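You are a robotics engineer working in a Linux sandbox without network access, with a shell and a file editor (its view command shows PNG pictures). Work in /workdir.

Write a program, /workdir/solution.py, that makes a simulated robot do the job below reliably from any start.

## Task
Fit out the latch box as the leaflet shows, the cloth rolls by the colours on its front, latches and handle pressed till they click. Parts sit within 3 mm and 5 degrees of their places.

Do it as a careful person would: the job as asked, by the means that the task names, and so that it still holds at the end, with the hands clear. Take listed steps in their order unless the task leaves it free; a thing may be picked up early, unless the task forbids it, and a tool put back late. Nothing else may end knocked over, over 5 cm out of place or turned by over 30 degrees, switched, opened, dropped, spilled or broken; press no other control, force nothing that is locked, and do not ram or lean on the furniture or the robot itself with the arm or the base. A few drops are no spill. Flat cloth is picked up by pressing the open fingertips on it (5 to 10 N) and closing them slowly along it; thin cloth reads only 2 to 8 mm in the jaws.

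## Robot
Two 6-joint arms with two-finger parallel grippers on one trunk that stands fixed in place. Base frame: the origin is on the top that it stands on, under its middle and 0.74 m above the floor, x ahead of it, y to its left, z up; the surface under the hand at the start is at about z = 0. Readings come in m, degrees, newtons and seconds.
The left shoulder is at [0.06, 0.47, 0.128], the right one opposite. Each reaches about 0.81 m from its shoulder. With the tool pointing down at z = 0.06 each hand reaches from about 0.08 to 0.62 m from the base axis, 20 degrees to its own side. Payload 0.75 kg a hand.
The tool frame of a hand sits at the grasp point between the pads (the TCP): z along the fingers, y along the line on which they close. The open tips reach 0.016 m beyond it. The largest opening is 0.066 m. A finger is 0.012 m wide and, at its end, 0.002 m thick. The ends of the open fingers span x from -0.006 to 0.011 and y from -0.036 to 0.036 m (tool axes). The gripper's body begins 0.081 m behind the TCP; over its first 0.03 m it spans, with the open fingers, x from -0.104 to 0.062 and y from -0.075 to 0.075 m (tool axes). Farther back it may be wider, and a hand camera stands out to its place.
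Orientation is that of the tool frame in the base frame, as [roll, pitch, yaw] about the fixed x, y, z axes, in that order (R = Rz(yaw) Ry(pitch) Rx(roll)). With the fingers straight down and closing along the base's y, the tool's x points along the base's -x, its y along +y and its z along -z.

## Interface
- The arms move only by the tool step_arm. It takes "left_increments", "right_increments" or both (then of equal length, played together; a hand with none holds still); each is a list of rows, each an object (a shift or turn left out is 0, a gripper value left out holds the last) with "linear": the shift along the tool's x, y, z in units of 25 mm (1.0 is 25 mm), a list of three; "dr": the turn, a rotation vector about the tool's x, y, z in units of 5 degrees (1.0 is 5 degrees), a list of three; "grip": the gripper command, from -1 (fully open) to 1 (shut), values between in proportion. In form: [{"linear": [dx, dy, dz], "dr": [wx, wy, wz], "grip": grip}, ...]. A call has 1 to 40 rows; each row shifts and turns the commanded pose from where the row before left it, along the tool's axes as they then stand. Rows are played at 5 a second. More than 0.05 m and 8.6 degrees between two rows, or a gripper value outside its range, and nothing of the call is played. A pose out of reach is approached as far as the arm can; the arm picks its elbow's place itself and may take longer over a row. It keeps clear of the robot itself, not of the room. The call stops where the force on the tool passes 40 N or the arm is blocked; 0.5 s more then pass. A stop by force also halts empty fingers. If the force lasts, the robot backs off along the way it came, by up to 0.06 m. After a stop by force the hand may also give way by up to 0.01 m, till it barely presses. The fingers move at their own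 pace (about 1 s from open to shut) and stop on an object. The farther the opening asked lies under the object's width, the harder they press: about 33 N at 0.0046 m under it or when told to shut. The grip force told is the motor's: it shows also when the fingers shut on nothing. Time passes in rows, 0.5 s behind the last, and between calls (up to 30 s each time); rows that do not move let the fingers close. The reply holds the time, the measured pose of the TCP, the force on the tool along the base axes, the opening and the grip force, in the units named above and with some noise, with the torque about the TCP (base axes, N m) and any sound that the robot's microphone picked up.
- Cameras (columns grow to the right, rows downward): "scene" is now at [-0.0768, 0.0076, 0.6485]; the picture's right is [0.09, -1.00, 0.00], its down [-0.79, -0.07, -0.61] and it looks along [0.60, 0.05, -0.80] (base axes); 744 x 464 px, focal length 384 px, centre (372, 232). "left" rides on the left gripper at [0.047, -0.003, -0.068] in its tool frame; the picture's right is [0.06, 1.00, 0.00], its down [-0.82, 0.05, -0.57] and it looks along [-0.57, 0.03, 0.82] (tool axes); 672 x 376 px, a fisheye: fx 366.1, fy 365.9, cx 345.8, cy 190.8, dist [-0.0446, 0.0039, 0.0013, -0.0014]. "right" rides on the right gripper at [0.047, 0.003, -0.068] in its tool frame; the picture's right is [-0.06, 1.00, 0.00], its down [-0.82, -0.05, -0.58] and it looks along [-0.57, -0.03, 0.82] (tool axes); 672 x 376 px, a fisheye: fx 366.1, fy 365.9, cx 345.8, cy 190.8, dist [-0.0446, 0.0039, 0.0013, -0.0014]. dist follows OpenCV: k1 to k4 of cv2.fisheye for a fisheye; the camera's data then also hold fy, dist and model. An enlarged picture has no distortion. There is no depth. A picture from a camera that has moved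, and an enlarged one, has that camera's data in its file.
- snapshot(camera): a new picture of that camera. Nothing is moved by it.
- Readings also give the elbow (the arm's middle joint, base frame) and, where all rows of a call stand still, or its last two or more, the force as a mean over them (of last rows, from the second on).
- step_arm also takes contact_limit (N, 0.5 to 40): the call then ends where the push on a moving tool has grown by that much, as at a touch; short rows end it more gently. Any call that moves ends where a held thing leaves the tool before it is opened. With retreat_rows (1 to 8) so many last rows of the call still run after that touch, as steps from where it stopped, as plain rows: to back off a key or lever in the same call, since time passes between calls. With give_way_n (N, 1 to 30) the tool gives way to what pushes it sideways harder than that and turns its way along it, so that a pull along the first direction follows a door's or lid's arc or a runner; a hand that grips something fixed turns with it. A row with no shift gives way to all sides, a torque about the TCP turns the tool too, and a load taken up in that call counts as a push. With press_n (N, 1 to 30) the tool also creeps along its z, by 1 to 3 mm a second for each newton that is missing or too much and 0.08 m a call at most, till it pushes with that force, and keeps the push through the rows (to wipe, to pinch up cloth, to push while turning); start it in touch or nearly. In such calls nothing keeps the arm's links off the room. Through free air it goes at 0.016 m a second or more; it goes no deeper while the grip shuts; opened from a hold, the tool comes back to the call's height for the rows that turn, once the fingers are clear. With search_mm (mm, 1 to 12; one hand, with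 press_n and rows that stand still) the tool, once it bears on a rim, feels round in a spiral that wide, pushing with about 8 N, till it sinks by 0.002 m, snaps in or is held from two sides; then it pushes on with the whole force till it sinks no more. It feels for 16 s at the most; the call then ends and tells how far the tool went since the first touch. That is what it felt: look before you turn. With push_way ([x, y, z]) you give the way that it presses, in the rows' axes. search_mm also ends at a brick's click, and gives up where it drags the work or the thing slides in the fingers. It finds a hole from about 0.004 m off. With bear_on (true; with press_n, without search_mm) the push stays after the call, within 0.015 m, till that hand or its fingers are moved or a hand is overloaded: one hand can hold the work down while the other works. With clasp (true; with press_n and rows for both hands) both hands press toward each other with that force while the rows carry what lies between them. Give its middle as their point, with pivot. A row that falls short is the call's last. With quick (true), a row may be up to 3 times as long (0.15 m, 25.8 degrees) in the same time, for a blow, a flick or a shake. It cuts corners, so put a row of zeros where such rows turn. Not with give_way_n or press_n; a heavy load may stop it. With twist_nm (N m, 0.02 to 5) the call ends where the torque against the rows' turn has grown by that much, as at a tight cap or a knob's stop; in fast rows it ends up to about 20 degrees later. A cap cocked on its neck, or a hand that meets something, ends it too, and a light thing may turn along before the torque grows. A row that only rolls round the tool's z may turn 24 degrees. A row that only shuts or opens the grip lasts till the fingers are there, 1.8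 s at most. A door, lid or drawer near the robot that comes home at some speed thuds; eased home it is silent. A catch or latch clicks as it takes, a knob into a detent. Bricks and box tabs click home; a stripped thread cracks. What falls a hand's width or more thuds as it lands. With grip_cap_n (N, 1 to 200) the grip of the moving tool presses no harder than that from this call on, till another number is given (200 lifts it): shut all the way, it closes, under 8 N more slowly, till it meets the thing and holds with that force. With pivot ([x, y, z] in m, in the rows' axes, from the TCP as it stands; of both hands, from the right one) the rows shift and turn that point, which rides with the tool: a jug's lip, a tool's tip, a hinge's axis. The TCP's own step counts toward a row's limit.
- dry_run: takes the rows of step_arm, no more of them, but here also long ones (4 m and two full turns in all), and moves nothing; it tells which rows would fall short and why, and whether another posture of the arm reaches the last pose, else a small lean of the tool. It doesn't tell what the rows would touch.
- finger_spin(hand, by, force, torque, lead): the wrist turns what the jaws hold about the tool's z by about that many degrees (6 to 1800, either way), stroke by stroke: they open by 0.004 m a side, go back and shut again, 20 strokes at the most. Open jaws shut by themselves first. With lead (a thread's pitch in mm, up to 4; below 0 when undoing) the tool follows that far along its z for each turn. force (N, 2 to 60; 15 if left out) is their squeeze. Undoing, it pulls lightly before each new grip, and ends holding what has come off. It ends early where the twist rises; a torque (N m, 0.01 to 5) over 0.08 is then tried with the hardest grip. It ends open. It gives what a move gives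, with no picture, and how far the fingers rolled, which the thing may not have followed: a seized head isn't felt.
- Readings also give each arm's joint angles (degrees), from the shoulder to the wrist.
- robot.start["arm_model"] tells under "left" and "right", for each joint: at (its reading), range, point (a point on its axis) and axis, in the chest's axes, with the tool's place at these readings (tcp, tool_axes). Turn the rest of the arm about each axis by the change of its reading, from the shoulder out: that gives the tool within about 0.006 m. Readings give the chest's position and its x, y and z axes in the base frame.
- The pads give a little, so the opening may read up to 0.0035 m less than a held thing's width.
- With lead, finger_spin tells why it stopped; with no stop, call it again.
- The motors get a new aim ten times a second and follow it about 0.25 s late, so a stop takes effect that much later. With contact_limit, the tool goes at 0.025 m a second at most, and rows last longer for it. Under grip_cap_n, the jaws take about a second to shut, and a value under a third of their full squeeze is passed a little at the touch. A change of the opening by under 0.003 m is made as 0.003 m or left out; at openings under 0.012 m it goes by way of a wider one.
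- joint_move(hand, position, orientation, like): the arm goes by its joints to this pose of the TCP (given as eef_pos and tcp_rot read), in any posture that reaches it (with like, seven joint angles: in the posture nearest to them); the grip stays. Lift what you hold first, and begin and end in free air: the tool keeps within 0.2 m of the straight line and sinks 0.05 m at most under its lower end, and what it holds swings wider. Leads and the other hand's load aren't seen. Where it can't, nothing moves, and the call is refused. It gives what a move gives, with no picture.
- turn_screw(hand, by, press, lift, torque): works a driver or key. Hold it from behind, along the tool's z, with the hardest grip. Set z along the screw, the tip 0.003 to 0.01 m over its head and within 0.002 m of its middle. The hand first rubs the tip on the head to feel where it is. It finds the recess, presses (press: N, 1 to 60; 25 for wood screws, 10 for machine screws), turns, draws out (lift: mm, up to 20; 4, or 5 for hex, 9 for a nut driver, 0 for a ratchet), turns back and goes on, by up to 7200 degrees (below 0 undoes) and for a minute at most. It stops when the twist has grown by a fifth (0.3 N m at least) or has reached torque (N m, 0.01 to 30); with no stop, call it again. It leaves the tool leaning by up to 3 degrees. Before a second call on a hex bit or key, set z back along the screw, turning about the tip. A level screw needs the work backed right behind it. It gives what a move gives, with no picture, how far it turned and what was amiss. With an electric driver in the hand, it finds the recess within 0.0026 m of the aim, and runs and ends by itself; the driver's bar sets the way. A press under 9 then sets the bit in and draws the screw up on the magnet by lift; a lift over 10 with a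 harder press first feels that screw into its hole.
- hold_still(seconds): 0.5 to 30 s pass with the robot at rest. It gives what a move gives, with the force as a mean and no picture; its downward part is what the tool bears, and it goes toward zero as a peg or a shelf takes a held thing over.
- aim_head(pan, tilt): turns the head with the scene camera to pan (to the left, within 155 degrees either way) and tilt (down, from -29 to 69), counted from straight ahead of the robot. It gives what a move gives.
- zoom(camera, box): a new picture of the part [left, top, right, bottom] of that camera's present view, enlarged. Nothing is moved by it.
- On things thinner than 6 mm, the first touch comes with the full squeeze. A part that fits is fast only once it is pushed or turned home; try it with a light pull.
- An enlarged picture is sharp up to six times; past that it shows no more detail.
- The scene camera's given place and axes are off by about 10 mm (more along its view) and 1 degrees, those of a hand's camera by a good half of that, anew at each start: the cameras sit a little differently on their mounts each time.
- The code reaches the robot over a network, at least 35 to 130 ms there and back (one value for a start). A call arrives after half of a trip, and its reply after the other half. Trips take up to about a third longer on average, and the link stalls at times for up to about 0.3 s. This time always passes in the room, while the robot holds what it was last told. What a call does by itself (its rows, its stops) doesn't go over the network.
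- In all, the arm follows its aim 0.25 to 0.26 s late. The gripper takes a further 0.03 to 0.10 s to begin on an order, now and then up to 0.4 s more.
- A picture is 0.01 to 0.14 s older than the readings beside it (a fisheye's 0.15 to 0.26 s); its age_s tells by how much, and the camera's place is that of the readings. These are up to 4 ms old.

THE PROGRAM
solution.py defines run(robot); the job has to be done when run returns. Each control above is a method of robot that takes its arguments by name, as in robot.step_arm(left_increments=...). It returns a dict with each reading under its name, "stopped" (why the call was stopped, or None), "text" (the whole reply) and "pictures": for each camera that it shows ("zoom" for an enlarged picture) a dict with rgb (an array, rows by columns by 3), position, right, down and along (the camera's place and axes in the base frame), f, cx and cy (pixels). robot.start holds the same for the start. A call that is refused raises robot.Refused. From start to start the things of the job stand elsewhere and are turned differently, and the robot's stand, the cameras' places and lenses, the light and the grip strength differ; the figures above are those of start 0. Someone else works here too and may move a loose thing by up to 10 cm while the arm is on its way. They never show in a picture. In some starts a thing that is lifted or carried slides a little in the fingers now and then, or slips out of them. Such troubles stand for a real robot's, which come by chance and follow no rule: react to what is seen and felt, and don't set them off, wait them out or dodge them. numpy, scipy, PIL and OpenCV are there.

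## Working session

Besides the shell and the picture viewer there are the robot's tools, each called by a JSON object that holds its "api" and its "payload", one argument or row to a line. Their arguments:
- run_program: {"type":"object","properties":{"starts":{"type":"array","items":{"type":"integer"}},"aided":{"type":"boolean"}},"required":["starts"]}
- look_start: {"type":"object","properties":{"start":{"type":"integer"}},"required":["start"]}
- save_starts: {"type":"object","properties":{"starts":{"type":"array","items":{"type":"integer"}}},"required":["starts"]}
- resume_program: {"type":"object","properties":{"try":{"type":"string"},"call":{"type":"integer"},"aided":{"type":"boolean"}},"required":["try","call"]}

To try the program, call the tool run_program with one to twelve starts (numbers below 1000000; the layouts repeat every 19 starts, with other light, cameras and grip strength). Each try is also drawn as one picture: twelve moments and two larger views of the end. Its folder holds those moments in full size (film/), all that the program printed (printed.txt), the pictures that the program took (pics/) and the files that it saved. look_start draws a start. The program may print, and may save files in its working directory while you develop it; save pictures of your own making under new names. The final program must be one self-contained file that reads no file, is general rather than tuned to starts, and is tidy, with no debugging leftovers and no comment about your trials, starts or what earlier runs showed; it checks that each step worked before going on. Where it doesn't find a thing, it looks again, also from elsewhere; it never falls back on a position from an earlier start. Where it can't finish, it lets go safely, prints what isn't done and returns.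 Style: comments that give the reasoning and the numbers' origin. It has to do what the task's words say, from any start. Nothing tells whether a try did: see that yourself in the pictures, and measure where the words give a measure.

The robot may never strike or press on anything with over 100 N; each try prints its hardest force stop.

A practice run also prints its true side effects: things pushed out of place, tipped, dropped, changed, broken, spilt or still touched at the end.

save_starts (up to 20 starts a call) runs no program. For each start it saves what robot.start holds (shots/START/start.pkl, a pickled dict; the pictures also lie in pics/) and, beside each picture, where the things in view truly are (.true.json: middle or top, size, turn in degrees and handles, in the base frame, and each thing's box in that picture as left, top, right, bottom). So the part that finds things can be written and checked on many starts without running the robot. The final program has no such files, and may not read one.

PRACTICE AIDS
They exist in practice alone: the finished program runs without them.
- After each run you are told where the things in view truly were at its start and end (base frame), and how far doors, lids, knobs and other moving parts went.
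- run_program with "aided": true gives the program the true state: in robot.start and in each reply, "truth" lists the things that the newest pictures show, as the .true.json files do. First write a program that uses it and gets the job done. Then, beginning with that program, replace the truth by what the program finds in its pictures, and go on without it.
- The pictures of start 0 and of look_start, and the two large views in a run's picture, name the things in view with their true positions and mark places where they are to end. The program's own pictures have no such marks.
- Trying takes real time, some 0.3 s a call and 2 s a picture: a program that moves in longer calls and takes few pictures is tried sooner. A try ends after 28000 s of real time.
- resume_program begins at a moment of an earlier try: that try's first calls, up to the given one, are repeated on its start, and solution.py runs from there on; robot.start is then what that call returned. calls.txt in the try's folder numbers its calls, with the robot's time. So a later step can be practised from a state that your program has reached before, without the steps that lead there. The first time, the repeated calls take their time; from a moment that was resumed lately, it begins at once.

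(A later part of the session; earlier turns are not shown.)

```bash
cd /workdir; cat src/3_vision.py
```

```text
# --------------------------------------------------------------------------------------- vision

@dataclass(eq=False)
class Body:
    """A shape at a pose. One with a doubt (the covariance of its twist) is moved by a fit."""
    shape: Shape
    pose: np.ndarray
    doubt: np.ndarray = None
    carrier: "Body" = None  # the body that it rides on
    seen: int = 0           # how many of its edge points the last fit looked for,
    match: float = 0.0      # and the share of them that it found

    def placed(self):
        return self.shape.placed(self.pose)


class View:
    """One picture, with its camera's pose and lens."""

    def __init__(self, picture):
        self.image = cv2.GaussianBlur(picture["rgb"].astype(np.float32), (0, 0), 0.7)
        self.size = np.array(self.image.shape[1::-1])
        self.focal = np.array([picture["f"], picture.get("fy", picture["f"])])
        self.centre = np.array([picture["cx"], picture["cy"]]) - 0.5
        self.fisheye = picture.get("dist") if picture.get("model") == "fisheye" else None
        axes = Rotation.from_matrix(np.c_[picture["right"], picture["down"], picture["along"]])
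        self.pose = frame(axes.as_matrix(), np.array(picture["position"]) * 1000)
        self.carrier = None
        self.robot = Shape()  # as it stood at the time, in the camera's axes
        self._edge_maps = {}

    def project(self, points):
        local = carry(inverse(self.pose), points)
        flat = local[..., :2] / np.maximum(local[..., 2:], 1.0)
        if self.fisheye is not None:
            radius = np.maximum(np.linalg.norm(flat, axis=-1, keepdims=True), 1e-9)
            angle = np.arctan(radius)
            flat = flat * angle * np.polyval([*self.fisheye[::-1], 1], angle ** 2) / radius
        return self.centre + self.focal * flat

    def shows(self, pixels, margin=3):
        return ((pixels > margin) & (pixels < self.size - 1 - margin)).all(-1)

    def hidden(self, points, shape):
        """Which points lie behind the robot or one of the shape's opaque solids."""
        eye, to_camera = self.pose[:3, 3], inverse(self.pose)
        shape = shape.solids() + self.robot.placed(self.pose)
        corners, local = carry(to_camera, shape.corners), carry(to_camera, points)
        flat, boxes = local[:, :2] / local[:, 2:], corners[..., :2] / np.maximum(corners[..., 2:], 1e-3)
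        covers = ((flat[:, None] > boxes.min(1)) & (flat[:, None] < boxes.max(1))).all(2)
        point, body = np.nonzero(covers & shape.opaque & (corners[..., 2].max(1) > 0))
        planes = shape.planes[body]
        # The solids shrink by 0.2 mm, so that they do not hide their own edges.
        height = planes[..., :3] @ eye + planes[..., 3] + 0.2
        slope = np.einsum("nkc,nc->nk", planes[..., :3], points[point] - eye) + 1e-9
        enter = np.where(slope < 0, -height / slope, 0).max(1)
        leave = np.where(slope > 0, -height / slope, 1).min(1)
        return np.isin(np.arange(len(points)), point[enter < np.minimum(leave, 1)])

    def edge_points(self, shape, screen, gap=5):
        """Points `gap` pixels apart on the visible edges, their directions and their weights."""
        a, b, first, second = shape.edges.transpose(1, 0, 2)
        sight = self.pose[:3, 3] - (a + b) / 2
        first, second = (sight * first).sum(1), (sight * second).sum(1)
        keep = np.where(shape.smooth, first * second < 0, np.maximum(first, second) > 0)
        keep &= -sight @ self.pose[:3, 2] > 15
        a, b, weight = a[keep], b[keep], shape.weight[keep]
        start, end = self.project(a), self.project(b)
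        length = np.linalg.norm(end - start, axis=1) * (self.shows(start) | self.shows(end))
        run = np.r_[0, np.cumsum(length)]
        marks = np.arange(gap / 2, run[-1], gap)
        k = np.searchsorted(run, marks) - 1
        points = a[k] + (b - a)[k] * ((marks - run[k]) / length[k])[:, None]
        keep = self.shows(self.project(points))
        keep[keep] = ~self.hidden(points[keep], screen)
        return points[keep], unit(b - a)[k[keep]], weight[k[keep]]

    def across(self, points, directions):
        """The pixels of edge points, and the unit normals of the edges there."""
        pixels = self.project(points)
        along = unit(self.project(points + 0.1 * directions) - pixels)
        return pixels, along[:, ::-1] * [-1, 1]

    def motion(self, points, pivot):
        """How the points' pixels move with a twist about the pivot (n x 2 x 6)."""
        shift = np.stack([self.project(points + step) - self.project(points - step)
                          for step in 0.05 * np.eye(3)], 2) / 0.1
        return np.concatenate([shift, np.cross((points - pivot)[:, None], shift)], 2)

    def nearest_edges(self, pixels, normals, reach):
        """For each point, the offset of the likeliest edge along its normal, and a weight."""
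        steps = np.arange(-reach - 1, reach + 1.01, 0.5)
        profile = 0
        for aside in (-2, 0, 2):
            spot = pixels + aside * normals[:, ::-1] * [1, -1]
            spot = (spot[:, None] + normals[:, None] * steps[:, None]).astype(np.float32)
            profile += cv2.remap(self.image, spot[..., 0], spot[..., 1], cv2.INTER_CUBIC,
                                 borderMode=cv2.BORDER_REPLICATE) / 3
        # Contrast is taken relative to the brightness; under some 4 % a pixel it may be grain.
        contrast = np.linalg.norm(profile[:, 2:] - profile[:, :-2], axis=2)
        contrast /= profile.mean((1, 2))[:, None] + 20
        left, middle, right, steps = contrast[:, :-2], contrast[:, 1:-1], contrast[:, 2:], steps[2:-2]
        merit = middle ** 2.25 / (middle ** 2 + 0.035 ** 2) * np.exp(-0.5 * (steps / (0.6 * reach)) ** 2)
        merit *= (middle >= left) & (middle > right)
        best = np.arange(len(pixels)), merit.argmax(1)
        left, middle, right = left[best], middle[best], right[best]
        offset = steps[best[1]] + 0.25 * (left - right) / np.minimum(left - 2 * middle + right, -1e-9)
        return np.clip(offset, -reach, reach), (merit[best] > 0) * middle ** 2 / (middle ** 2 + 0.05 ** 2)

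    def edge_strength(self, pixels, normals, scale):
        """How clearly an edge of that direction passes within about `scale` pixels (0 to 1)."""
        if scale not in self._edge_maps:
            small = cv2.resize(self.image, None, fx=1 / scale, fy=1 / scale, interpolation=cv2.INTER_AREA)
            dx, dy = (cv2.Sobel(np.log(small + 20), cv2.CV_32F, *d, scale=1 / 8) for d in ((1, 0), (0, 1)))
            xx, xy, yy = (dx * dx).sum(2), (dx * dy).sum(2), (dy * dy).sum(2)
            slope, angle = np.sqrt(xx + yy) + 1e-6, 0.5 * np.arctan2(2 * xy, xx - yy)
            ridge = slope / (slope + 0.05) * (slope / cv2.dilate(slope, np.ones((3, 3)))) ** 2
            maps = [cv2.GaussianBlur(ridge * np.cos(angle - np.float32(k * np.pi / 8)) ** 8, (0, 0), 1.0)
                    for k in range(8)]
            self._edge_maps[scale] = np.pad(2 * np.array(maps), ((0, 0), (1, 1), (1, 1)))
        maps = self._edge_maps[scale]
        way = np.rint(np.arctan2(normals[:, 1], normals[:, 0]) * 8 / np.pi).astype(int) % 8
        cell = ((pixels + 0.5) / scale + 1).astype(np.int32)
        return maps[way, np.clip(cell[..., 1], 0, maps.shape[1] - 1), np.clip(cell[..., 0], 0, maps.shape[2] - 1)]

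    def colours(self, points):
        """The logarithms of the colours at those of the points that are in the picture."""
        pixels = self.project(points)
        pixels = np.rint(pixels[self.shows(pixels)]).astype(int)
        return np.log(self.image[pixels[:, 1], pixels[:, 0]] + 5)


def square_root(covariance):
    values, vectors = np.linalg.eigh(covariance)
    return vectors * np.sqrt(np.maximum(values, 0))


class Fit:
    """Moves the doubtful bodies, and the cameras on them, till their edges lie on the pictures'."""

    PIXEL = 1.5  # an edge point's error; taken large, since neighbours err together

    def __init__(self, views, bodies):
        self.views, self.bodies = views, bodies
        self.free = [body for body in bodies if body.doubt is not None]
        self.prior = [body.pose for body in self.free]
        self.roots = [square_root(body.doubt) for body in self.free]
        self.sample()
        for k in range(len(self.free)):
            # A wide search is repeated, as the edges' motion is linear only nearby.
            width = 1.0
            while self.search(k, width) > 12:
                width *= 0.4
        for reach in (5, 4, 3, 2, 2):
            self.refine(reach)

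    def sample(self):
        """Chooses the edge points to look for, in their bodies' own frames."""
        shapes = [body.placed() for body in self.bodies]
        screen = join(shape.solids() for shape in shapes)
        self.marks = []
        for view, (body, shape) in itertools.product(self.views, zip(self.bodies, shapes)):
            points, directions, weight = view.edge_points(shape, screen)
            if len(points):
                self.marks.append((view, body, carry(inverse(body.pose), points),
                                   directions @ body.pose[:3, :3], weight))

    @staticmethod
    def rides(thing, body):
        return thing is not None and (thing is body or Fit.rides(thing.carrier, body))

    def observe(self):
        """Per view and body: pixels, normals, weights, and the motion per standard deviation."""
        for view, body, points, directions, weight in self.marks:
            points = carry(body.pose, points)
            pixels, normals = view.across(points, directions @ body.pose[:3, :3].T)
            motion = np.zeros((len(points), 2, len(self.free), 6))
            for k, mover in enumerate(self.free):
                sign = self.rides(body, mover) - self.rides(view, mover)
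                if sign:
                    motion[:, :, k] = sign * view.motion(points, mover.pose[:3, 3]) @ self.roots[k]
            yield view, body, pixels, normals, weight, motion

    def move(self, k, deviations):
        mover = self.free[k]
        pivot = at(*mover.pose[:3, 3])
        change = twisted(pivot, self.roots[k] @ deviations) @ inverse(pivot)
        for thing in self.bodies + self.views:
            if self.rides(thing, mover):
                thing.pose = change @ thing.pose
        # A carried body's expected pose goes along with its carrier.
        self.prior = [change @ pose if self.rides(body.carrier, mover) else pose
                      for body, pose in zip(self.free, self.prior)]

    def search(self, k, width, tries=1200):
        """Finds one body by a random search from coarse to fine. Gives its span in pixels."""
        def span(motion):
            return np.sqrt((motion ** 2).sum() / len(motion))

        # Edges that a body still to be found would move by much are no help.
        groups = [(view, pixels, normals, weight, motion[:, :, k] * width)
                  for view, _, pixels, normals, weight, motion in self.observe()
                  if motion[:, :, k].any() and span(motion[:, :, k + 1:]) < 8]
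        count = sum(len(group[1]) for group in groups)
        if count < 15:
            return 0
        groups = [(view, *(a[::count // 300 + 1] for a in arrays)) for view, *arrays in groups]
        motion = np.concatenate([group[4] for group in groups])
        if span(motion) < 3:
            return 0
        stiffness = np.einsum("nij,nik->jk", motion, motion) / len(motion)
        total = sum(group[3].sum() for group in groups)
        random = np.random.default_rng(0)
        guesses = np.r_[np.zeros((1, 6)), random.standard_normal((2 * tries, 6))]
        for scale in [s for s in (8, 8, 4, 4, 2, 2, 2) if s <= max(2, span(motion) / 1.5)]:
            score = -0.002 * (guesses ** 2).sum(1)
            for view, pixels, normals, weight, moves in groups:
                shifted = pixels + (guesses @ moves.reshape(-1, 6).T).reshape(len(guesses), -1, 2)
                score += view.edge_strength(shifted, normals, scale) @ weight / total
            best = guesses[np.argsort(-score)[:tries // 25]]
            scatter = np.linalg.cholesky(np.linalg.inv(stiffness * 3 / scale ** 2 + 4 * np.eye(6)))
            guesses = np.r_[best, np.repeat(best, 24, 0) + random.standard_normal((24 * len(best), 6)) @ scatter.T]
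        self.move(k, best[0] * width)
        self.sample()
        return span(motion)

    def refine(self, reach):
        """One round of robust least squares on the edges within `reach` pixels."""
        size = 6 * len(self.free)
        rows, offsets, weights, strengths, owners = [np.zeros((0, size))], [[]], [[]], [[]], []
        for view, body, pixels, normals, weight, motion in self.observe():
            offset, strength = view.nearest_edges(pixels, normals, reach)
            rows.append(np.einsum("ni,nikj->nkj", normals, motion).reshape(len(pixels), size))
            offsets.append(offset)
            weights.append(weight)
            strengths.append(strength)
            owners += [self.bodies.index(body)] * len(pixels)
        rows, offsets, weights, strengths = map(np.concatenate, (rows, offsets, weights, strengths))
        gone = np.concatenate([np.linalg.lstsq(root, twist(prior, body.pose), rcond=1e-6)[0]
                               for root, prior, body in zip(self.roots, self.prior, self.free)])
        step = np.zeros(size)
        for _ in range(4):
            trust = weights * strengths / (1 + ((offsets - rows @ step) * 4 / reach) ** 2) / self.PIXEL ** 2
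            covariance = np.linalg.inv(rows.T @ (rows * trust[:, None]) + np.eye(size))
            step = covariance @ (rows.T @ (trust * offsets) - gone)
        for k, (body, root) in enumerate(zip(self.free, self.roots)):
            own = slice(6 * k, 6 * k + 6)
            self.move(k, step[own])
            body.doubt = root @ covariance[own, own] @ root.T
        found = (np.abs(offsets - rows @ step) < 1) & (strengths > 0.3)
        for k, body in enumerate(self.bodies):
            own = np.equal(owners, k)
            body.seen = int(own.sum())
            body.match = (weights * found)[own].sum() / max(weights[own].sum(), 1e-9)


def outline_score(view, shape, offsets, scale, points=120):
    """How well the shape's edges, shifted by each of the offsets, lie on edges of the picture."""
    spots, directions, weight = view.edge_points(shape, shape, gap=2 * scale)
    if len(spots) < 8:
        return np.zeros(len(offsets))
    some = slice(None, None, len(spots) // points + 1)
    normals = view.across(spots[some], directions[some])[1]
    strength = view.edge_strength(view.project(spots[some] + offsets[:, None]), normals, scale)
    return strength @ weight[some] / weight[some].sum()
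```

```bash
cd /workdir; cat src/4_arm.py src/5_eyes.py
```

```text
# ------------------------------------------------------------------------------------- the arms
# The gripper's outline was measured in side views, in tool axes. The fingers are wedges whose
# inner faces meet at the tips, so they grip near the tips.

PAD = at(2.2, 0, 8)     # the middle of the gripping faces
DOWN = at(pitch=180)    # fingers down, the hand's camera towards -x
OPEN = 66.0
PALM = join([cuboid(-30, 26, -75, 75, -111, -81, 10), cuboid(-45, 24, -26, 26, -160, -100, 12),
             cuboid(-126, -45, -24, 24, -141, -95, 12), cuboid(-36, 32, -26, 26, -230, -160, 15)])
CAMERA_CASE = cuboid(-10, 10, -10, 10, -24, -2, 6)  # in the camera's own axes
FINGER = (solid(grid((-3, 7.3), (0, 2), [16]) + grid((-17, 17.5), [4.2], [-25])
                + grid((-11, 15), [22], [-25]), 4)
          + solid(grid((-17, 17.5), [4.2], [-25]) + grid((-11, 15), [22], [-25])
                  + grid((-27, 30), (6, 29), [-48]) + grid((-20, 23), (6, 30), [-81]), 7))
# The three edges of a finger that its hand's camera sees against the background.
FINGER_EDGES = lines([(a, b, (0.5, 0, -0.8), (0.5, 0, -0.8)) for a, b in (
    ((7.3, 0.1, 16), (-2.9, -0.1, 15.4)), ((-2.9, -0.1, 15.4), (-24.9, 6.1, -45)),
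    ((7.3, 0.1, 16), (12.5, 13.8, -12)))])


def both_fingers(shape, opening):
    left = at(y=opening / 2)
    return shape.placed(left) + shape.placed(np.diag([1.0, -1, 1, 1]) @ left)


def tilt(tool):
    """The fingers' angle from straight down, in degrees."""
    return np.arccos(np.clip(-tool[2, 2], -1, 1)) / DEG


def bar(a, b, half_width):
    """A square bar from point a to point b."""
    axes = np.linalg.svd((b - a)[None])[2]
    return solid([end + half_width * (i * axes[1] + j * axes[2])
                  for end, i, j in grid((a, b), (-1, 1), (-1, 1))])


class Link:
    """Calls the robot, and keeps its latest readings and a count of the clicks it has heard."""

    def __init__(self, robot):
        self.robot, self.readings, self.clicks = robot, robot.start, 0

    def call(self, control, **arguments):
        try:
            reply = getattr(self.robot, control)(**arguments)
        except self.robot.Refused as refusal:
            raise Setback(f"the robot refused a call: {refusal}") from refusal
        for line in reply["text"].splitlines():
            if line.startswith("heard"):
                self.clicks += line.count("snap") + line.count("click")
        return reply

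    def move(self, control, **arguments):
        self.readings = self.call(control, **arguments)
        return self.readings

    def snapshot(self, camera):
        return View(self.call("snapshot", camera=camera)["pictures"][camera])

    def zoom(self, box):
        return View(self.call("zoom", camera="scene", box=box)["pictures"]["zoom"])


class Friction:
    """Learns how far each joint's command must lead the joint: a sag, and a band either way."""

    def __init__(self):
        # Per joint, in degrees: the sag, its growth with gravity's lever, and the same two for
        # the band. The first guesses are leads read off free moves.
        self.values = np.array([(0, 0.25, 0, 0, 0, 0), (0, 1.05, 0.38, 0.3, 0.3, 0),
                                (0.18, 0.37, 0.3, 0.2, 0.25, 0.28), (0, 0.5, 0.3, 0, 0, 0)]).T * DEG
        self.covariance = np.tile(np.diag(np.array([0.2, 0.15, 0.1, 0.06]) * DEG) ** 2, (6, 1, 1))

    @staticmethod
    def terms(levers, push):
        return np.c_[np.ones(6), levers, push, push * np.abs(levers)]

    def lead(self, levers, push):
        return (self.values * self.terms(levers, push)).sum(1)

    def learn(self, levers, push, shortfall, travel):
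        """A Kalman step per joint; one that was not sliding tells little. The sag drifts with travel."""
        self.covariance += np.diag(np.array([0.1, 0, 0.04, 0]) * DEG) ** 2 * min(0.12 + travel, 1)
        for k, terms in enumerate(self.terms(levers, push)):
            gain = self.covariance[k] @ terms
            gain /= terms @ gain + ((0.11 if abs(push[k]) == 1 else 0.3) * DEG) ** 2
            self.values[k] += gain * np.clip(shortfall[k], -0.6 * DEG, 0.6 * DEG)
            self.covariance[k] -= np.outer(gain, terms @ self.covariance[k])


class Arm:
    """One arm, moved by the true pose of its tool.

    Its angles are: the waist's heading, the upper arm's angle from upright, the elbow's bend, and
    the wrist's roll, pitch and roll. What the readings are off by is kept in a Kalman filter:
    the base's shift (3), each joint's offset (6) and its give under gravity (6), and a twist of
    the tool for all that holds only nearby (6).
    """

    # Some degrees inside the joints' ranges; the elbow keeps a bend, as the arm is weak without.
    LOW = np.array([-170, -70, 24, -150, 12, -168]) * DEG
    HIGH = np.array([170, 78, 158, 150, 121, 168]) * DEG
    NEARBY = doubt(0.6, 0.15)
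    # N m per radian, from the force that is read when a lead presses the tool on something.
    STIFFNESS = np.array([90, 180, 260, 27, 60, 27])

    def __init__(self, link, name):
        self.link, self.name = link, name
        model = link.readings["arm_model"][name]
        chest = np.array(link.readings["chest position"])
        points = (np.array([*model["point"], model["tcp"]]) + chest) * 1000
        self.shoulder = points[1]
        self.lengths = np.linalg.norm(np.diff(points[[1, 3, 5, 7]], axis=0), axis=1)
        self.base = np.eye(4)
        self.errors = np.zeros(21)
        self.covariance = block_diag(np.diag([10.0, 10, 3]) ** 2, np.eye(6) * (2.2 * DEG) ** 2,
                                     np.eye(6) * (0.8 * DEG) ** 2, self.NEARBY)
        self.friction = Friction()
        self.mount = None       # the hand's camera in tool axes
        self.load = None        # the part in the fingers,
        self.grip = None        # its pose in tool axes,
        self.width = 0.0        # and its width between the pads
        self.command = self.read_pose()

    def chain(self, angles):
        """The tool's pose in the base frame, the joints' axes and a point on each."""
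        axes, points, rotation, point = [], [], np.eye(3), self.shoulder
        upper, fore, hand = self.lengths
        for angle, axis, length in zip(angles, (2, 1, 1, 2, 1, 2), (0, upper, fore, 0, hand, 0)):
            axes.append(rotation[:, axis])
            points.append(point)
            rotation = rotation @ turn(np.eye(3)[axis] * angle)
            point = point + rotation[:, 2] * length
        return frame(rotation, point), np.array(axes), np.array(points)

    def unchain(self, pose):
        """The angles, elbow up, for a pose in the base frame; out of reach, the elbow is straight."""
        upper, fore, hand = self.lengths
        x, y, z = pose[:3, 3] - pose[:3, 2] * hand - self.shoulder
        heading = np.arctan2(y, x)
        bend = np.arccos(np.clip((x * x + y * y + z * z - upper ** 2 - fore ** 2) / (2 * upper * fore), -1, 1))
        lean = np.arctan2(np.hypot(x, y), z) - np.arctan2(fore * np.sin(bend), upper + fore * np.cos(bend))
        wrist = (turn([0, 0, heading]) @ turn([0, lean + bend, 0])).T @ pose[:3, :3]
        return np.array([heading, lean, bend, np.arctan2(wrist[1, 2], wrist[0, 2]),
                         np.arccos(np.clip(wrist[2, 2], -1, 1)), np.arctan2(wrist[2, 1], -wrist[2, 0])])

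    def levers(self, angles):
        """Gravity's lever on each joint for a mass in the gripper's body, in forearm lengths."""
        pose, axes, points = self.chain(angles)
        arm = carry(pose, (0, 0, -110)) - points
        return (axes[:, 0] * arm[:, 1] - axes[:, 1] * arm[:, 0]) / self.lengths[1]

    def offsets(self, angles):
        return self.errors[3:9] + self.errors[9:15] * self.levers(angles)

    def pose_of(self, angles):
        """Where the tool truly is at these readings."""
        pose = at(*self.errors[:3]) @ self.base @ self.chain(angles + self.offsets(angles))[0]
        return twisted(pose, self.errors[15:])

    def angles_for(self, pose):
        """The readings at which the tool truly has this pose."""
        true = self.unchain(inverse(at(*self.errors[:3]) @ self.base) @ twisted(pose, -self.errors[15:]))
        return true - self.offsets(true - self.offsets(true))

    def allows(self, angles):
        return (angles > self.LOW).all() and (angles < self.HIGH).all()

    def effort(self, pose):
        """A cost for a straight elbow, a rolled wrist and a tilted tool; infinite out of reach.

        As the elbow straightens, its friction reads as a force that nears the robot's stop at 40 N.
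        """
        angles = self.angles_for(pose)
        if not self.allows(angles):
            return np.inf
        _, _, bend, forearm_roll, _, tool_roll = angles / DEG
        return ((max(58 - bend, 0) / 10) ** 2 + (forearm_roll / 80) ** 2 + (tool_roll / 130) ** 2
                + (tilt(pose) / 34) ** 2)

    def read_pose(self):
        roll, pitch, yaw = self.link.readings[self.name + "_tcp_rot"]
        return at(*np.array(self.link.readings[self.name + "_eef_pos"]) * 1000, yaw, pitch, roll)

    @property
    def angles(self):
        return self.unchain(self.read_pose())

    @property
    def pose(self):
        return self.pose_of(self.angles)

    @property
    def opening(self):
        return self.link.readings[self.name + "_opening"] * 1000

    def holds(self):
        """The pads give, so the opening reads up to 3.5 mm less than the width, or 1.2 at a divider."""
        return self.load is not None and max(self.width - 5, 0.8) < self.opening < self.width + 2.5

    def grip_doubt(self, shift, degrees):
        """The doubt of the load's pose, from that along and about the pads' axes."""
        pad, lever = self.pose @ PAD, np.eye(6)
        lever[:3, 3:] = np.cross(pad[:3, 3] - self.load.pose[:3, 3], np.eye(3)).T
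        return lever @ doubt(np.array(shift), np.array(degrees), pad) @ lever.T

    def gripper(self, opening):
        case = Shape() if self.mount is None else CAMERA_CASE.placed(self.mount)
        return PALM + case + both_fingers(FINGER, opening)

    def foot(self):
        """The arm's base and shoulder."""
        x, y, _ = carry(self.base, self.shoulder) + self.errors[:3]
        return (cylinder(x, y, 110, 0, 25) + cylinder(x, y, 70, 25, 165)).solids()

    def limbs(self):
        angles = self.angles
        points = carry(self.base, self.chain(angles + self.offsets(angles))[2]) + self.errors[:3]
        return self.foot() + bar(points[1], points[2], 38) + bar(points[2], points[4], 38)

    def motion(self, angles, point=(0, 0, 0)):
        """The twist of the tool about one of its points per radian of each joint (6 x 6)."""
        pose, axes, points = self.chain(angles + self.offsets(angles))
        rotation = self.base[:3, :3]
        return np.r_[rotation @ np.cross(axes, carry(pose, point) - points).T, rotation @ axes.T]

    def sensitivity(self):
        """How the tool's twist depends on the filter's state."""
        joints = self.motion(self.angles)
        return np.c_[np.eye(6, 3), joints, joints * self.levers(self.angles), np.eye(6)]

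    def hand(self):
        """The gripper as a body for a fit."""
        effect = self.sensitivity()
        return Body(Shape(), self.pose, effect @ self.covariance @ effect.T)

    def learn(self, hand):
        """Takes over what a fit has found out about the gripper's pose."""
        effect = self.sensitivity()
        before = effect @ self.covariance @ effect.T
        gain = self.covariance @ effect.T @ np.linalg.inv(before)
        self.covariance -= gain @ (before - hand.doubt) @ gain.T
        for _ in range(2):
            self.errors += gain @ twist(self.pose, hand.pose)

    def forget(self, distance):
        """What held only nearby fades over some 100 mm of travel."""
        keep = np.r_[np.ones(15), np.full(6, np.exp(-(distance + 3) / 100))]
        self.errors *= keep
        self.covariance *= np.outer(keep, keep)
        self.covariance[15:, 15:] += self.NEARBY * (1 - keep[-1] ** 2)

    def rows_to(self, commands):
        rows, last = [], self.command
        for command in commands:
            # A row may span 50 mm and 8.6 degrees.
            by = twist(last, command)
            count = int(max(np.linalg.norm(by[:3]) / 48, np.linalg.norm(by[3:]) / (8.3 * DEG))) + 1
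            for _ in range(count):
                axes = last[:3, :3].T
                last = twisted(last, by / count)
                rows.append(({"linear": (axes @ by[:3] / count / 25).tolist(),
                              "dr": (axes @ by[3:] / count / (5 * DEG)).tolist()}, last))
        return rows

    def play(self, rows):
        """Plays (row, command after it) pairs."""
        for first in range(0, len(rows), 40):
            batch = rows[first:first + 40]
            reply = self.link.move("step_arm", **{self.name + "_increments": [row for row, _ in batch]})
            self.command = batch[-1][1]
            if reply["stopped"] or "out of reach" in reply["text"]:
                self.command = self.read_pose()  # the robot does the same
                raise Setback(reply["stopped"] or "a pose was out of reach")

    def drive(self, path, free=True, force=0.0):
        """Moves the joints through angles, one set a row, and lets them come to rest.

        A joint slides only once its command leads by the friction's band. So a moving joint is
        pushed by the band, still for two rows while it catches up, and is then left without a
        push. `free` says that nothing touches the tool. A `force` (N) that presses the pads down
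        builds up on the way and stays till the next move.
        """
        began, path = self.pose, np.array([self.angles, *path])
        commands, pushes = [], []
        for k in range(1, len(path) + 3):
            angles = path[min(k, len(path) - 1)]
            levers = self.levers(angles)
            pushes.append(np.clip((angles - path[max(k - 3, 0)]) / (0.08 * DEG), -1, 1))
            torques = -force * min(k / (len(path) - 1), 1) * self.motion(angles, PAD[:3, 3])[2] / 1000
            lead = self.friction.lead(levers, pushes[-1]) + torques / self.STIFFNESS
            commands.append(self.chain(angles + lead)[0])
        self.play(self.rows_to(commands))
        if free:
            self.friction.learn(levers, pushes[-3], path[-1] - self.angles, np.abs(path[-1] - path[0]).max())
        self.forget(np.dot(apart(began, self.pose), (1, 3)))

    def follow(self, poses, **options):
        self.drive([self.angles_for(pose) for pose in poses], **options)

    def glide(self, goal, step=8.0, **options):
        """A straight move at no more than `step` mm a row."""
        start = self.pose
        count = int(np.max(np.divide(apart(start, goal), (step, 3)))) + 1
        self.follow([twisted(start, twist(start, goal) * k / count) for k in range(1, count + 1)], **options)

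    def trace(self, point, shifts, **options):
        """Moves a point (tool axes) by the three big joints; the wrist moves in jerks of 0.4 degrees."""
< truncated lines 310-361 >
....as_euler("xyz", degrees=True)
        self.link.move("joint_move", hand=self.name, position=(self.command[:3, 3] / 1000).tolist(),
                       orientation=angles.tolist())

    def find_mount(self):
        """Places the hand's camera by the fingers' edges, seen at two openings."""
        camera = None
        for opening in (OPEN, 30):
            self.set_opening(opening)
            view = self.link.snapshot(self.name)
            if camera is None:
                camera = Body(Shape(), inverse(self.read_pose()) @ view.pose, doubt(7, 0.5))
            view.pose, view.carrier = camera.pose, camera
            fingers = Body(both_fingers(FINGER_EDGES, self.opening), np.eye(4))
            Fit([view], [camera, fingers])
            if fingers.match < 0.7:
                raise Setback(f"the {self.name} camera does not show its fingers clearly")
        self.mount = camera.pose


# ---------------------------------------------------------------------------- finding the things

@dataclass(eq=False)
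class Part(Body):
    kind: Kind = None
    paint: int = LIGHT
    sureness: float = 0.0
    fitted: bool = False

    @property
    def agreement(self):
        """How well its edges lay on the pictures' in the last fit: about 0.9 at its true pose."""
        return self.match / self.kind.clarity

    def resting(self, shift, degrees):
        """The doubt of a part that lies on a level floor."""
        turns = 0 if self.kind.round and self.pose[2, 2] > 0.9 else degrees
        return doubt([shift, shift, 0], np.array([0, 0, turns]))

    def overlaps(self, shape):
        return clearance(carry(self.pose, self.shape.skin), shape, 1) < -1.5


class Scene:
    """What is where: the kit, the loose parts and the robot, kept true by the cameras."""

    # The logarithm of the board's colour under white light, measured against the white table.
    WOOD_TINT = np.log([0.83, 0.68, 0.43])
    # The board in thirds with a margin: each enlarged so, a millimetre is more than a pixel.
    TILES = [grid((-110, 270), (y - 175, y + 175), (0, 60)) for y in (-310, 0, 310)]
    # Where a loose part may be: on the board, or on the table within some 100 mm of it.
    FLOOR = np.array([(x, y, floor_at(x, y)) for x in range(-160, 300, 4) for y in range(-540, 541, 4)], float)
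    # Sureness is the share of a part's edges times the share of its paint that the pictures show.
    LIKELY, CERTAIN = 0.5, 0.72

    def __init__(self, link, arms):
        self.link, self.arms = link, arms
        self.board, self.box = Body(BOARD, np.eye(4)), Body(BOX, np.eye(4))
        self.parts = []
        self.whole = None       # a full picture of the scene camera, at its true pose
        self.correction = None  # from that camera's given pose to its true one
        self.paints = None
        self.changed = False    # whether the last look missed a loose part where it should be

    def find_kit(self):
        """Finds the board in the scene camera, and then that camera's true pose from the kit."""
        kit = BOARD + BOX
        offsets = np.array(grid(np.arange(120, 400, 8.0), np.arange(-280, 281, 8.0), [0]))
        for pan in (0, 15, -15):
            self.link.move("aim_head", pan=pan, tilt=56)
            self.link.move("hold_still", seconds=0.5)
            view = self.whole = self.link.snapshot("scene")
            given, middle = view.pose, offsets.mean(0)
            yaws = np.arange(-20, 21, 2.0)
            scores = np.array([outline_score(view, kit.placed(at(*middle, yaw)), offsets - middle, 4, 250)
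                               for yaw in yaws])
            yaw, offset = np.unravel_index(scores.argmax(), scores.shape)
            view.pose = inverse(at(*offsets[offset], yaws[yaw])) @ given
            view.carrier = Body(Shape(), view.pose, doubt(15, 1.5))
            Fit([view], [view.carrier, self.board, self.box])
            if self.board.match > 0.4:
                break
        else:
            raise Stuck("the board with the box was not found")
        self.correction = view.pose @ inverse(given)
        # The robot stands level on the same table, which leaves only its place and heading open.
        heading = np.arctan2(self.correction[1, 0], self.correction[0, 0]) / DEG
        for arm in self.arms:
            arm.base = at(*view.pose[:2, 3], yaw=heading) @ at(*-given[:2, 3])

    def refine_kit(self, views):
        """Places the scene camera again, from enlarged pictures with the parts in the way known."""
        camera = Body(Shape(), self.whole.pose, doubt(2, 0.2))
        for view in views:
            view.carrier = camera
        self.box.doubt = doubt([0.7, 0.7, 0], np.array([0, 0, 0.3]))
        Fit(views, [camera, self.box, self.board, self.backdrop()])
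        self.correction = camera.pose @ inverse(self.whole.pose) @ self.correction
        self.whole.pose = camera.pose

    def close_up(self, points):
        """An enlarged picture of the scene camera that holds these points, as far as it sees them."""
        pixels, size = self.whole.project(points), self.whole.size
        extent = size * np.clip((np.ptp(pixels, axis=0) / size).max(), 1 / 6, 1)
        low = np.clip((pixels.min(0) + pixels.max(0) - extent) / 2, 0, size - extent)
        view = self.link.zoom(np.r_[low, low + extent].astype(int).tolist())
        return self.posed(view, self.correction @ view.pose)

    def posed(self, view, pose):
        robot = join(arm.limbs() + arm.gripper(arm.opening).placed(arm.pose) for arm in self.arms)
        view.pose, view.robot = pose, replace(robot, skin=robot.skin[:0]).placed(inverse(pose))
        return view

    def pictures(self, arm, points=None):
        """New pictures of the hand's camera and, where points are given, of the scene camera."""
        views = [self.posed(self.link.snapshot(arm.name), arm.pose @ arm.mount)]
        return views if points is None else views + [self.close_up(points)]

    def backdrop(self, but=()):
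        """The parts, save some of them, as one body that only hides."""
        shapes = [part.placed().solids() for part in self.parts if part.pose is not None and part not in but]
        return Body(join(shapes), np.eye(4))

    def surroundings(self, part):
        """All but one part as a body that only hides."""
        return Body(self.backdrop(but=[part]).shape + (BOARD + self.box.placed()).solids(), np.eye(4))

    def obstacles(self, arm, but):
        other = next(a for a in self.arms if a is not arm)
        mast = cylinder(*self.whole.pose[:2, 3], 65, 0, 700)  # under the scene camera
        return (self.surroundings(but).shape + TABLE + LEAFLET + mast + arm.foot() + other.foot()).solids()

    def wood(self, view):
        """The board's colour in this picture. Colours are compared relative to it."""
        points = np.array(grid(np.arange(-65, 250, 10.0), np.arange(-430, 431, 10.0), [BOARD_TOP]))
        colours = view.colours(points[(points - view.pose[:3, 3]) @ view.pose[:3, 2] > 20])
        warm = colours[:, 0] - colours[:, 2]
        return np.median(colours[warm >= np.percentile(warm, 40)], 0)

    def read_front(self, view):
        """Reads the five colours on the box's front, in the order of COLUMNS."""
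        patches = [np.median(view.colours(grid([-HALF_WIDTH], np.arange(y - 12, y + 13, 3), (48, 51, 54))), 0)
                   for y in COLUMNS]
        # White parts take on about a third of the board's tint from the light that it throws back.
        self.paints = np.array([*(patches - self.wood(view)), np.zeros(3), -0.55 * self.WOOD_TINT])

    def paint_map(self, view):
        """Each pixel's nearest paint by hue and saturation; grey is light or dark."""
        colour = np.log(cv2.GaussianBlur(view.image, (0, 0), 1) + 5) - self.wood(view).astype(np.float32)
        brightness = colour.mean(2)
        tints = (self.paints - self.paints.mean(1, keepdims=True)).astype(np.float32)
        paint = ((tints ** 2).sum(1) - 2 * colour @ tints.T).argmin(2)
        # The latches and the handle are under half as bright as the board, and a little blue.
        grey = (paint == LIGHT) | (np.ptp(colour + self.WOOD_TINT, axis=2) < 0.4)
        paint[grey & (brightness < -0.55)] = DARK
        return paint

    @staticmethod
    def painted(view, paint_map, paint, points):
        pixels = view.project(points)
        column, row = np.moveaxis(np.clip(np.rint(pixels), 0, view.size - 1).astype(int), -1, 0)
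        return (paint_map[row, column] == paint) & view.shows(pixels)

    def candidates(self, part, rest, view, paint_map):
        """Likely poses of the part in a picture: first by its paint, then by its outline."""
        places = self.FLOOR[self.painted(view, paint_map, part.paint,
                                         self.FLOOR + [0, 0, carry(rest, part.kind.spots[0])[2]])]
        upright, found = rest[2, 2] > 0.9, []
        for yaw in [0] if upright and part.kind.round else range(0, 180 if upright else 360, 6):
            pose = at(yaw=yaw) @ rest
            pose[:2, 3] -= carry(pose, part.kind.spots[0])[:2]
            share = self.painted(view, paint_map, part.paint, places[:, None] + carry(pose, part.kind.spots))
            likely, share = places[share.mean(1) > 0.55], share.mean(1)[share.mean(1) > 0.55]
            # Within a cell of 100 mm the part looks much the same.
            cells = likely[:, :2] // 100 @ [100, 1]
            for cell in np.unique(cells):
                group = likely[cells == cell]
                score = share[cells == cell] * outline_score(
                    view, part.shape.placed(at(*group[0]) @ pose), group - group[0], 3, 60)
                found += [(score[k], at(*group[k]) @ pose) for k in np.argsort(-score)[:20]]
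        return found

    def measure(self, part, views, maps, shift, degrees):
        """Fits a resting part to the pictures near its pose, and notes how sure that is."""
        part.doubt, part.carrier = part.resting(shift, degrees), None
        backdrop = self.surroundings(part)
        Fit(views, [part, backdrop])
        spots, shown, right = carry(part.pose, part.kind.spots), 0, 0
        for view, paint_map in zip(views, maps):
            visible = view.shows(view.project(spots)) & ~view.hidden(spots, backdrop.shape)
            shown += visible.sum()
            right += self.painted(view, paint_map, part.paint, spots[visible]).sum()
        part.sureness = min(part.agreement, 1) * min(right / max(shown, 3) / 0.7, 1) * min(part.seen / 20, 1)

    def hunt(self, part, rest, views, maps):
        """Searches the pictures all over for a likelier pose of the part than the one it has."""
        found = [item for view, paint_map in zip(views, maps)
                 for item in self.candidates(part, rest, view, paint_map)]
        taken = [carry(other.pose, other.kind.spots[0])
                 for other in self.parts if other is not part and other.pose is not None]
        feet = join(arm.foot() for arm in self.arms)
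        tried, best = [], (part.sureness, part.pose)
        for _, pose in sorted(found, key=lambda item: -item[0]):
            if len(tried) == 6 or best[0] > self.CERTAIN:
                break
            if (any(np.linalg.norm(carry(pose, part.kind.spots[0]) - spot) < 18 for spot in taken)
                    or any(np.less(apart(pose, other), 10).all() for other in tried)
                    or clearance(pose[None, :3, 3] + [0, 0, 10], feet) < 15):
                continue
            tried.append(pose)
            part.pose = pose
            self.measure(part, views, maps, 2.5, 3)
            if part.sureness > max(best[0], self.LIKELY) and not part.overlaps(self.surroundings(part).shape):
                best = (part.sureness, part.pose)
        part.sureness, part.pose = best

    def loose(self):
        return [part for part in self.parts if not part.fitted]

    def survey(self, views, parts):
        """Checks these parts where they are believed to be, and hunts those that are not there."""
        maps, unsure = [self.paint_map(view) for view in views], []
        for part in parts:
            before, part.sureness = (part.pose, part.sureness), 0
            if part.pose is not None:
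                self.measure(part, views, maps, 1.5, 2)
                if part.seen < 20:
                    part.pose, part.sureness = before  # it is hidden here, which says nothing new
            if part.sureness < self.CERTAIN:
                unsure.append(part)
        for part in unsure:
            if part.sureness < self.LIKELY:
                part.pose = None
        # Standing is tried twice before lying: the parts found first explain what they hide.
        for rest in (0, 0, -1):
            for part in unsure:
                if part.sureness < self.CERTAIN:
                    self.hunt(part, part.kind.rests[rest], views, maps)

    def take_stock(self):
        """The first look at the kit. The parts that have stands are looked for there first."""
        views = [self.close_up(tile) for tile in self.TILES]
        self.read_front(views[1])
        stock = [*((kind, LIGHT, pose) for kind in (LONG, SHORT) for pose in kind.stands),
                 *((ROLL, paint, None) for paint in range(len(COLUMNS)) for _ in ROWS), (LID, LIGHT, LID_STAND),
                 *((kind, DARK, pose) for kind in (HANDLE, LATCH) for pose in kind.stands)]
        self.parts = [Part(kind.shape, pose, kind=kind, paint=paint) for kind, paint, pose in stock]
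        self.refine_kit(views)
        self.survey(views, self.parts)
        self.refine_kit(views)

    def look(self, arm, views, parts=()):
        """Fits the hand, the box and these parts (whose doubts are set) to the pictures.

        Gives whether the kit itself was recognised; only then the arm learns from the fit.
        """
        hand = views[0].carrier = arm.hand()
        for part in parts:
            part.carrier = hand if part is arm.load else None
        # The box may have a little play between the board's stops.
        self.box.doubt = doubt([0.2, 0.2, 0], np.array([0, 0, 0.08]))
        box_before = self.box.pose
        loose = [part for part in self.loose() if part.pose is not None and part not in parts]
        landmarks = [self.box, self.board, *(Body(part.shape, part.pose) for part in loose)]
        Fit(views, [hand, *landmarks, *parts, self.backdrop(but=[*parts, *loose])])
        seen = sum(body.seen for body in landmarks)
        recognised = seen > 100 and sum(body.seen * body.match for body in landmarks) > 0.42 * seen
        self.changed = recognised and any(body.seen > 60 and body.match < 0.2 for body in landmarks[2:])
        if recognised:
            arm.learn(hand)
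        else:
            self.box.pose = box_before
        # What counts for the next move is where the parts are as seen from the hand.
        for thing in (*parts, views[0]):
            thing.pose, thing.carrier = arm.pose @ inverse(hand.pose) @ thing.pose, None
        return recognised
```

```bash
cd /workdir; sed -n 305,365p src/4_arm.py; cat src/6_plan.py
```

```text
        count = int(np.max(np.divide(apart(start, goal), (step, 3)))) + 1
        self.follow([twisted(start, twist(start, goal) * k / count) for k in range(1, count + 1)], **options)

    def trace(self, point, shifts, **options):
        """Moves a point (tool axes) by the three big joints; the wrist moves in jerks of 0.4 degrees."""
        angles = self.angles
        changes = np.linalg.solve(self.motion(angles, point)[:3, :3], shifts.T).T
        self.drive(angles + np.pad(changes, ((0, 0), (0, 3))), **options)

    def nudge(self, point, shift, **options):
        self.trace(point, np.linspace(0 * shift, shift, int(np.linalg.norm(shift) / 2) + 3)[1:], **options)

    def feel(self, point, shift, radius):
        """Shifts a point that bears on a rim, and circles it as it sinks so that it finds the hole."""
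        share = np.linspace(0, 1, 21)[1:, None]
        circling = radius * np.sin(np.pi * share) * np.sin(4 * np.pi * share + [0, np.pi / 2, 0]) * [1, 1, 0]
        self.trace(point, shift * np.minimum(share * [6, 6, 2], 1) + circling, free=False)

    def settle(self, goal, point, within):
        """Brings a point (tool axes) to within so many mm, sideways, of where the goal puts it."""
        for _ in range(6):
            shift = carry(goal, point) - carry(self.pose, point)
            if np.greater(apart(self.pose, goal), (5, 1.1)).any():
                self.glide(goal)
            elif np.linalg.norm(shift * [1, 1, 0.4]) > within:
                self.nudge(point, shift)
            else:
                return

    def sweep(self, start, goal, straight=True):
        """Poses from start to goal, eased in and out: as the joints swing, or on a straight line."""
        first, last = self.angles_for(start), self.angles_for(goal)
        count = int(1.3 * max(apart(start, goal)[0] / 22, np.abs(last - first).max() / (7 * DEG))) + 1
        shares = np.arange(1, count) / count
        shares -= 0.1 * np.sin(2 * np.pi * shares)
        poses = [self.pose_of(first + share * (last - first)) for share in shares]
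        if straight:
            for pose, share in zip(poses, shares):
                pose[:3, 3] = (1 - share) * start[:3, 3] + share * goal[:3, 3]
        return poses + [goal]

    def set_opening(self, opening):
        """Opens or shuts the fingers; at 0 they press with their full force."""
        self.play([({"grip": float(np.clip(1 - 2 * opening / OPEN, -1, 1))}, self.command)])

    def parked(self):
        """The tool's pose in the base frame beside the board, out of the scene camera's way."""
        side = np.sign(self.shoulder[1])
        return at(*(self.shoulder + [170, 70 * side, 150]), yaw=22 * side) @ DOWN

    def is_parked(self):
        return apart(self.pose, self.base @ self.parked())[0] < 60

    def go_to_park(self):
        """A move by the joints, which also leaves the commanded pose exactly known."""
        self.command = self.parked()
        angles = Rotation.from_matrix(self.command[:3, :3]).as_euler("xyz", degrees=True)
        self.link.move("joint_move", hand=self.name, position=(self.command[:3, 3] / 1000).tolist(),
                       orientation=angles.tolist())

    def find_mount(self):
# ------------------------------------------------------------------------------------- planning

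APPROACH = 40.0  # the hand looks at a part from this far back along its fingers
STAND_DEPTH = 16.0
LEANS = (0, 12, -12, 24, -24, 35, -35, 45, -45, 55, -55, 70, -70, 90, -90)


@dataclass(eq=False)
class Hold:
    arm: Arm
    pose: np.ndarray  # of the tool, in the part's frame
    width: float

    @property
    def opening(self):
        """The fingers pass the part with 5 mm on either side."""
        return min(self.width + 10, OPEN)


@dataclass(eq=False)
class Transfer:
    """One pick and put. Both poses are turned, as the part's symmetry allows, to suit the hold."""
    hold: Hold
    source: np.ndarray
    target: np.ndarray
    cost: float


def guide_depth(kind, pose):
    """How far down its guides reach a part that is put at this pose; 0 on the open floor."""
    if any(np.less(kind.apart(pose, stand), 5).all() for stand in kind.stands):
        return STAND_DEPTH
    on_box = abs(pose[0, 3]) < HALF_WIDTH and abs(pose[1, 3]) < LATCH_Y + 10 and pose[2, 2] > 0.9
    return kind.entry if on_box else 0


def rise(kind, pose):
    """How far straight up a part goes to be free of its guides and of the stands, with room to spare."""
    return 12 + max(guide_depth(kind, pose), STAND_DEPTH)


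class Planner:
    RELAY = 5.0  # the cost of putting a part down on its way, in the units of an arm's effort

    def __init__(self, scene):
        self.scene = scene

    def holds(self, kind):
        """Leaning about the line on which the fingers close lengthens the reach."""
        return [Hold(arm, grip @ DOWN @ at(pitch=-lean) @ at(z=-back) @ inverse(PAD), width)
                for arm in self.scene.arms for grip, back, width in kind.grips for lean in LEANS]

    @staticmethod
    def best_twin(kind, pose, hold, obstacles, limit):
        """The cheapest way under a limit for a hold to meet a part at a pose and lift it free."""
        arm, options = hold.arm, []
        for twin in kind.twins():
            tool = pose @ twin @ hold.pose
            if tilt(tool) < 95 and (cost := arm.effort(tool)) < limit:
                others = (tool @ at(z=-APPROACH), at(z=rise(kind, pose)) @ tool)
                options.append((max(cost, *map(arm.effort, others)), pose @ twin))
        best = (limit, None)
        for cost, turned in sorted(options, key=lambda option: option[0]):
            if cost >= best[0]:
                break
            skin = arm.gripper(hold.opening).skin
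            room = min(clearance(carry(turned @ hold.pose @ at(z=-back), skin), obstacles, 5) for back in (0, 15))
            if room > 0.5:
                best = min(best, (cost + (5 - room) ** 2 / 6, turned), key=lambda option: option[0])
        return best

    def ways(self, part, pose, holds, limit=20):
        """For each of the holds that can meet the part at this pose: its cost and the turned pose."""
        obstacles = {arm: self.scene.obstacles(arm, but=part) for arm in self.scene.arms}
        ways = {hold: self.best_twin(part.kind, pose, hold, obstacles[hold.arm], limit) for hold in holds}
        return {hold: way for hold, way in ways.items() if way[1] is not None}

    @staticmethod
    def cheapest(takes, puts):
        transfers = [Transfer(hold, takes[hold][1], puts[hold][1], takes[hold][0] + puts[hold][0])
                     for hold in takes if hold in puts]
        return min(transfers, key=lambda transfer: transfer.cost, default=Transfer(None, None, None, np.inf))

    def havens(self, part):
        """The poses that are free to put the part down in."""
        others = join(other.placed() for other in self.scene.parts
                      if other is not part and other.pose is not None and other.kind is not LONG)
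        others += join(arm.foot() for arm in self.scene.arms)
        return [pose for pose in part.kind.havens + part.kind.stands
                if clearance(carry(pose, part.shape.skin), others) > 12]

    def aside(self, arm):
        """The best pose to put the held part down in as it is held now, if there is one."""
        hold = Hold(arm, inverse(arm.grip), arm.width)
        ways = [way for haven in self.havens(arm.load) for way in self.ways(arm.load, haven, [hold]).values()]
        return min(ways, key=lambda way: way[0] + apart(way[1], arm.load.pose)[0] / 200, default=(0, None))[1]

    def plan(self, part, target):
        """The part's next transfer: to the target, or to a haven where a better hold takes over."""
        holds = self.holds(part.kind)
        takes, puts = self.ways(part, part.pose, holds), self.ways(part, target, holds)
        if not (takes and puts):
            return None
        best = self.cheapest(takes, puts)
        total, least = best.cost, self.RELAY + sum(min(way[0] for way in ways.values()) for ways in (takes, puts))
        for haven in self.havens(part):
            if total <= least:
                break
            first = self.cheapest(takes, self.ways(part, haven, takes, min(total - least, 20)))
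            if first.hold:
                second = self.cheapest(self.ways(part, haven, puts, min(total - least, 20)), puts)
                if first.cost + second.cost + self.RELAY < total:
                    best, total = first, first.cost + second.cost + self.RELAY
        return best if best.hold else None

    def detours(self, arm, start, goal, cruise):
        """Ways that lead up, across and down, the ones nearest to the cruising height first."""
        low, high = sorted((start[2, 3], goal[2, 3]))
        heights = [*np.arange(low, high - 10, 30), *(high + np.array([0, 12, 25, 40, 60, 85, 115]))]
        heights.sort(key=lambda z: (z < cruise, abs(z - cruise)))
        line = [start] + arm.sweep(start, goal)
        bearable = max(arm.effort(start), arm.effort(goal), 1) + 4
        # The level part begins and ends over the ends of the way or, to stay in reach, further in.
        for straight, height, shares in grid((True, False), heights, ((0, 1), (0, .7), (.3, 1), (.3, .7))):
            vias = [line[round(share * (len(line) - 1))] for share in shares]
            stops = [start, *(at(z=max(height - via[2, 3], 0)) @ via for via in vias), goal]
            if max(map(arm.effort, stops[1:3])) < bearable:
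                legs = zip(stops, stops[1:], (True, straight, True))
                yield [pose for a, b, line_up in legs if b is goal or sum(apart(a, b)) > 1
                       for pose in arm.sweep(a, b, line_up)]

    def route(self, arm, goal):
        """Poses that take the tool and its load to the goal, over all that is in the way."""
        skin = arm.gripper(arm.opening).skin
        if arm.load:
            skin = np.r_[skin, carry(arm.grip, arm.load.shape.skin)]
        obstacles, ends = self.scene.obstacles(arm, but=arm.load), (arm.pose, goal)
        at_ends = [clearance(carry(pose, skin), obstacles) - 1.5 for pose in ends]
        # Loose parts may have been moved, so the way leads over the tallest if the reach allows it.
        tallest = max((carry(part.pose, part.shape.skin)[:, 2].max() for part in self.scene.loose()
                       if part.pose is not None and part is not arm.load), default=0)
        cruise = tallest + 10 + max(pose[2, 3] - carry(pose, skin)[:, 2].min() for pose in ends)
        best, least_lack = None, 8
        for poses in self.detours(arm, *ends, cruise):
            lack = 0
            for pose in poses:
                # The room asked for is 12 mm, or near an end little more than there is at that end.
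                ways = [apart(pose, end)[0] for end in ends]
                asked = min(12, *np.add(at_ends, np.divide(ways, 5)))
                lack = max(lack, asked - clearance(carry(pose, skin), obstacles))
                if lack >= least_lack or lack > max(asked - 2, 0) or min(ways) > 10 and arm.effort(pose) == np.inf:
                    break
            else:
                best, least_lack = poses, lack
                if lack == 0:
                    break
        if best is None:
            raise Setback("no clear way was found for the hand")
        return best
```

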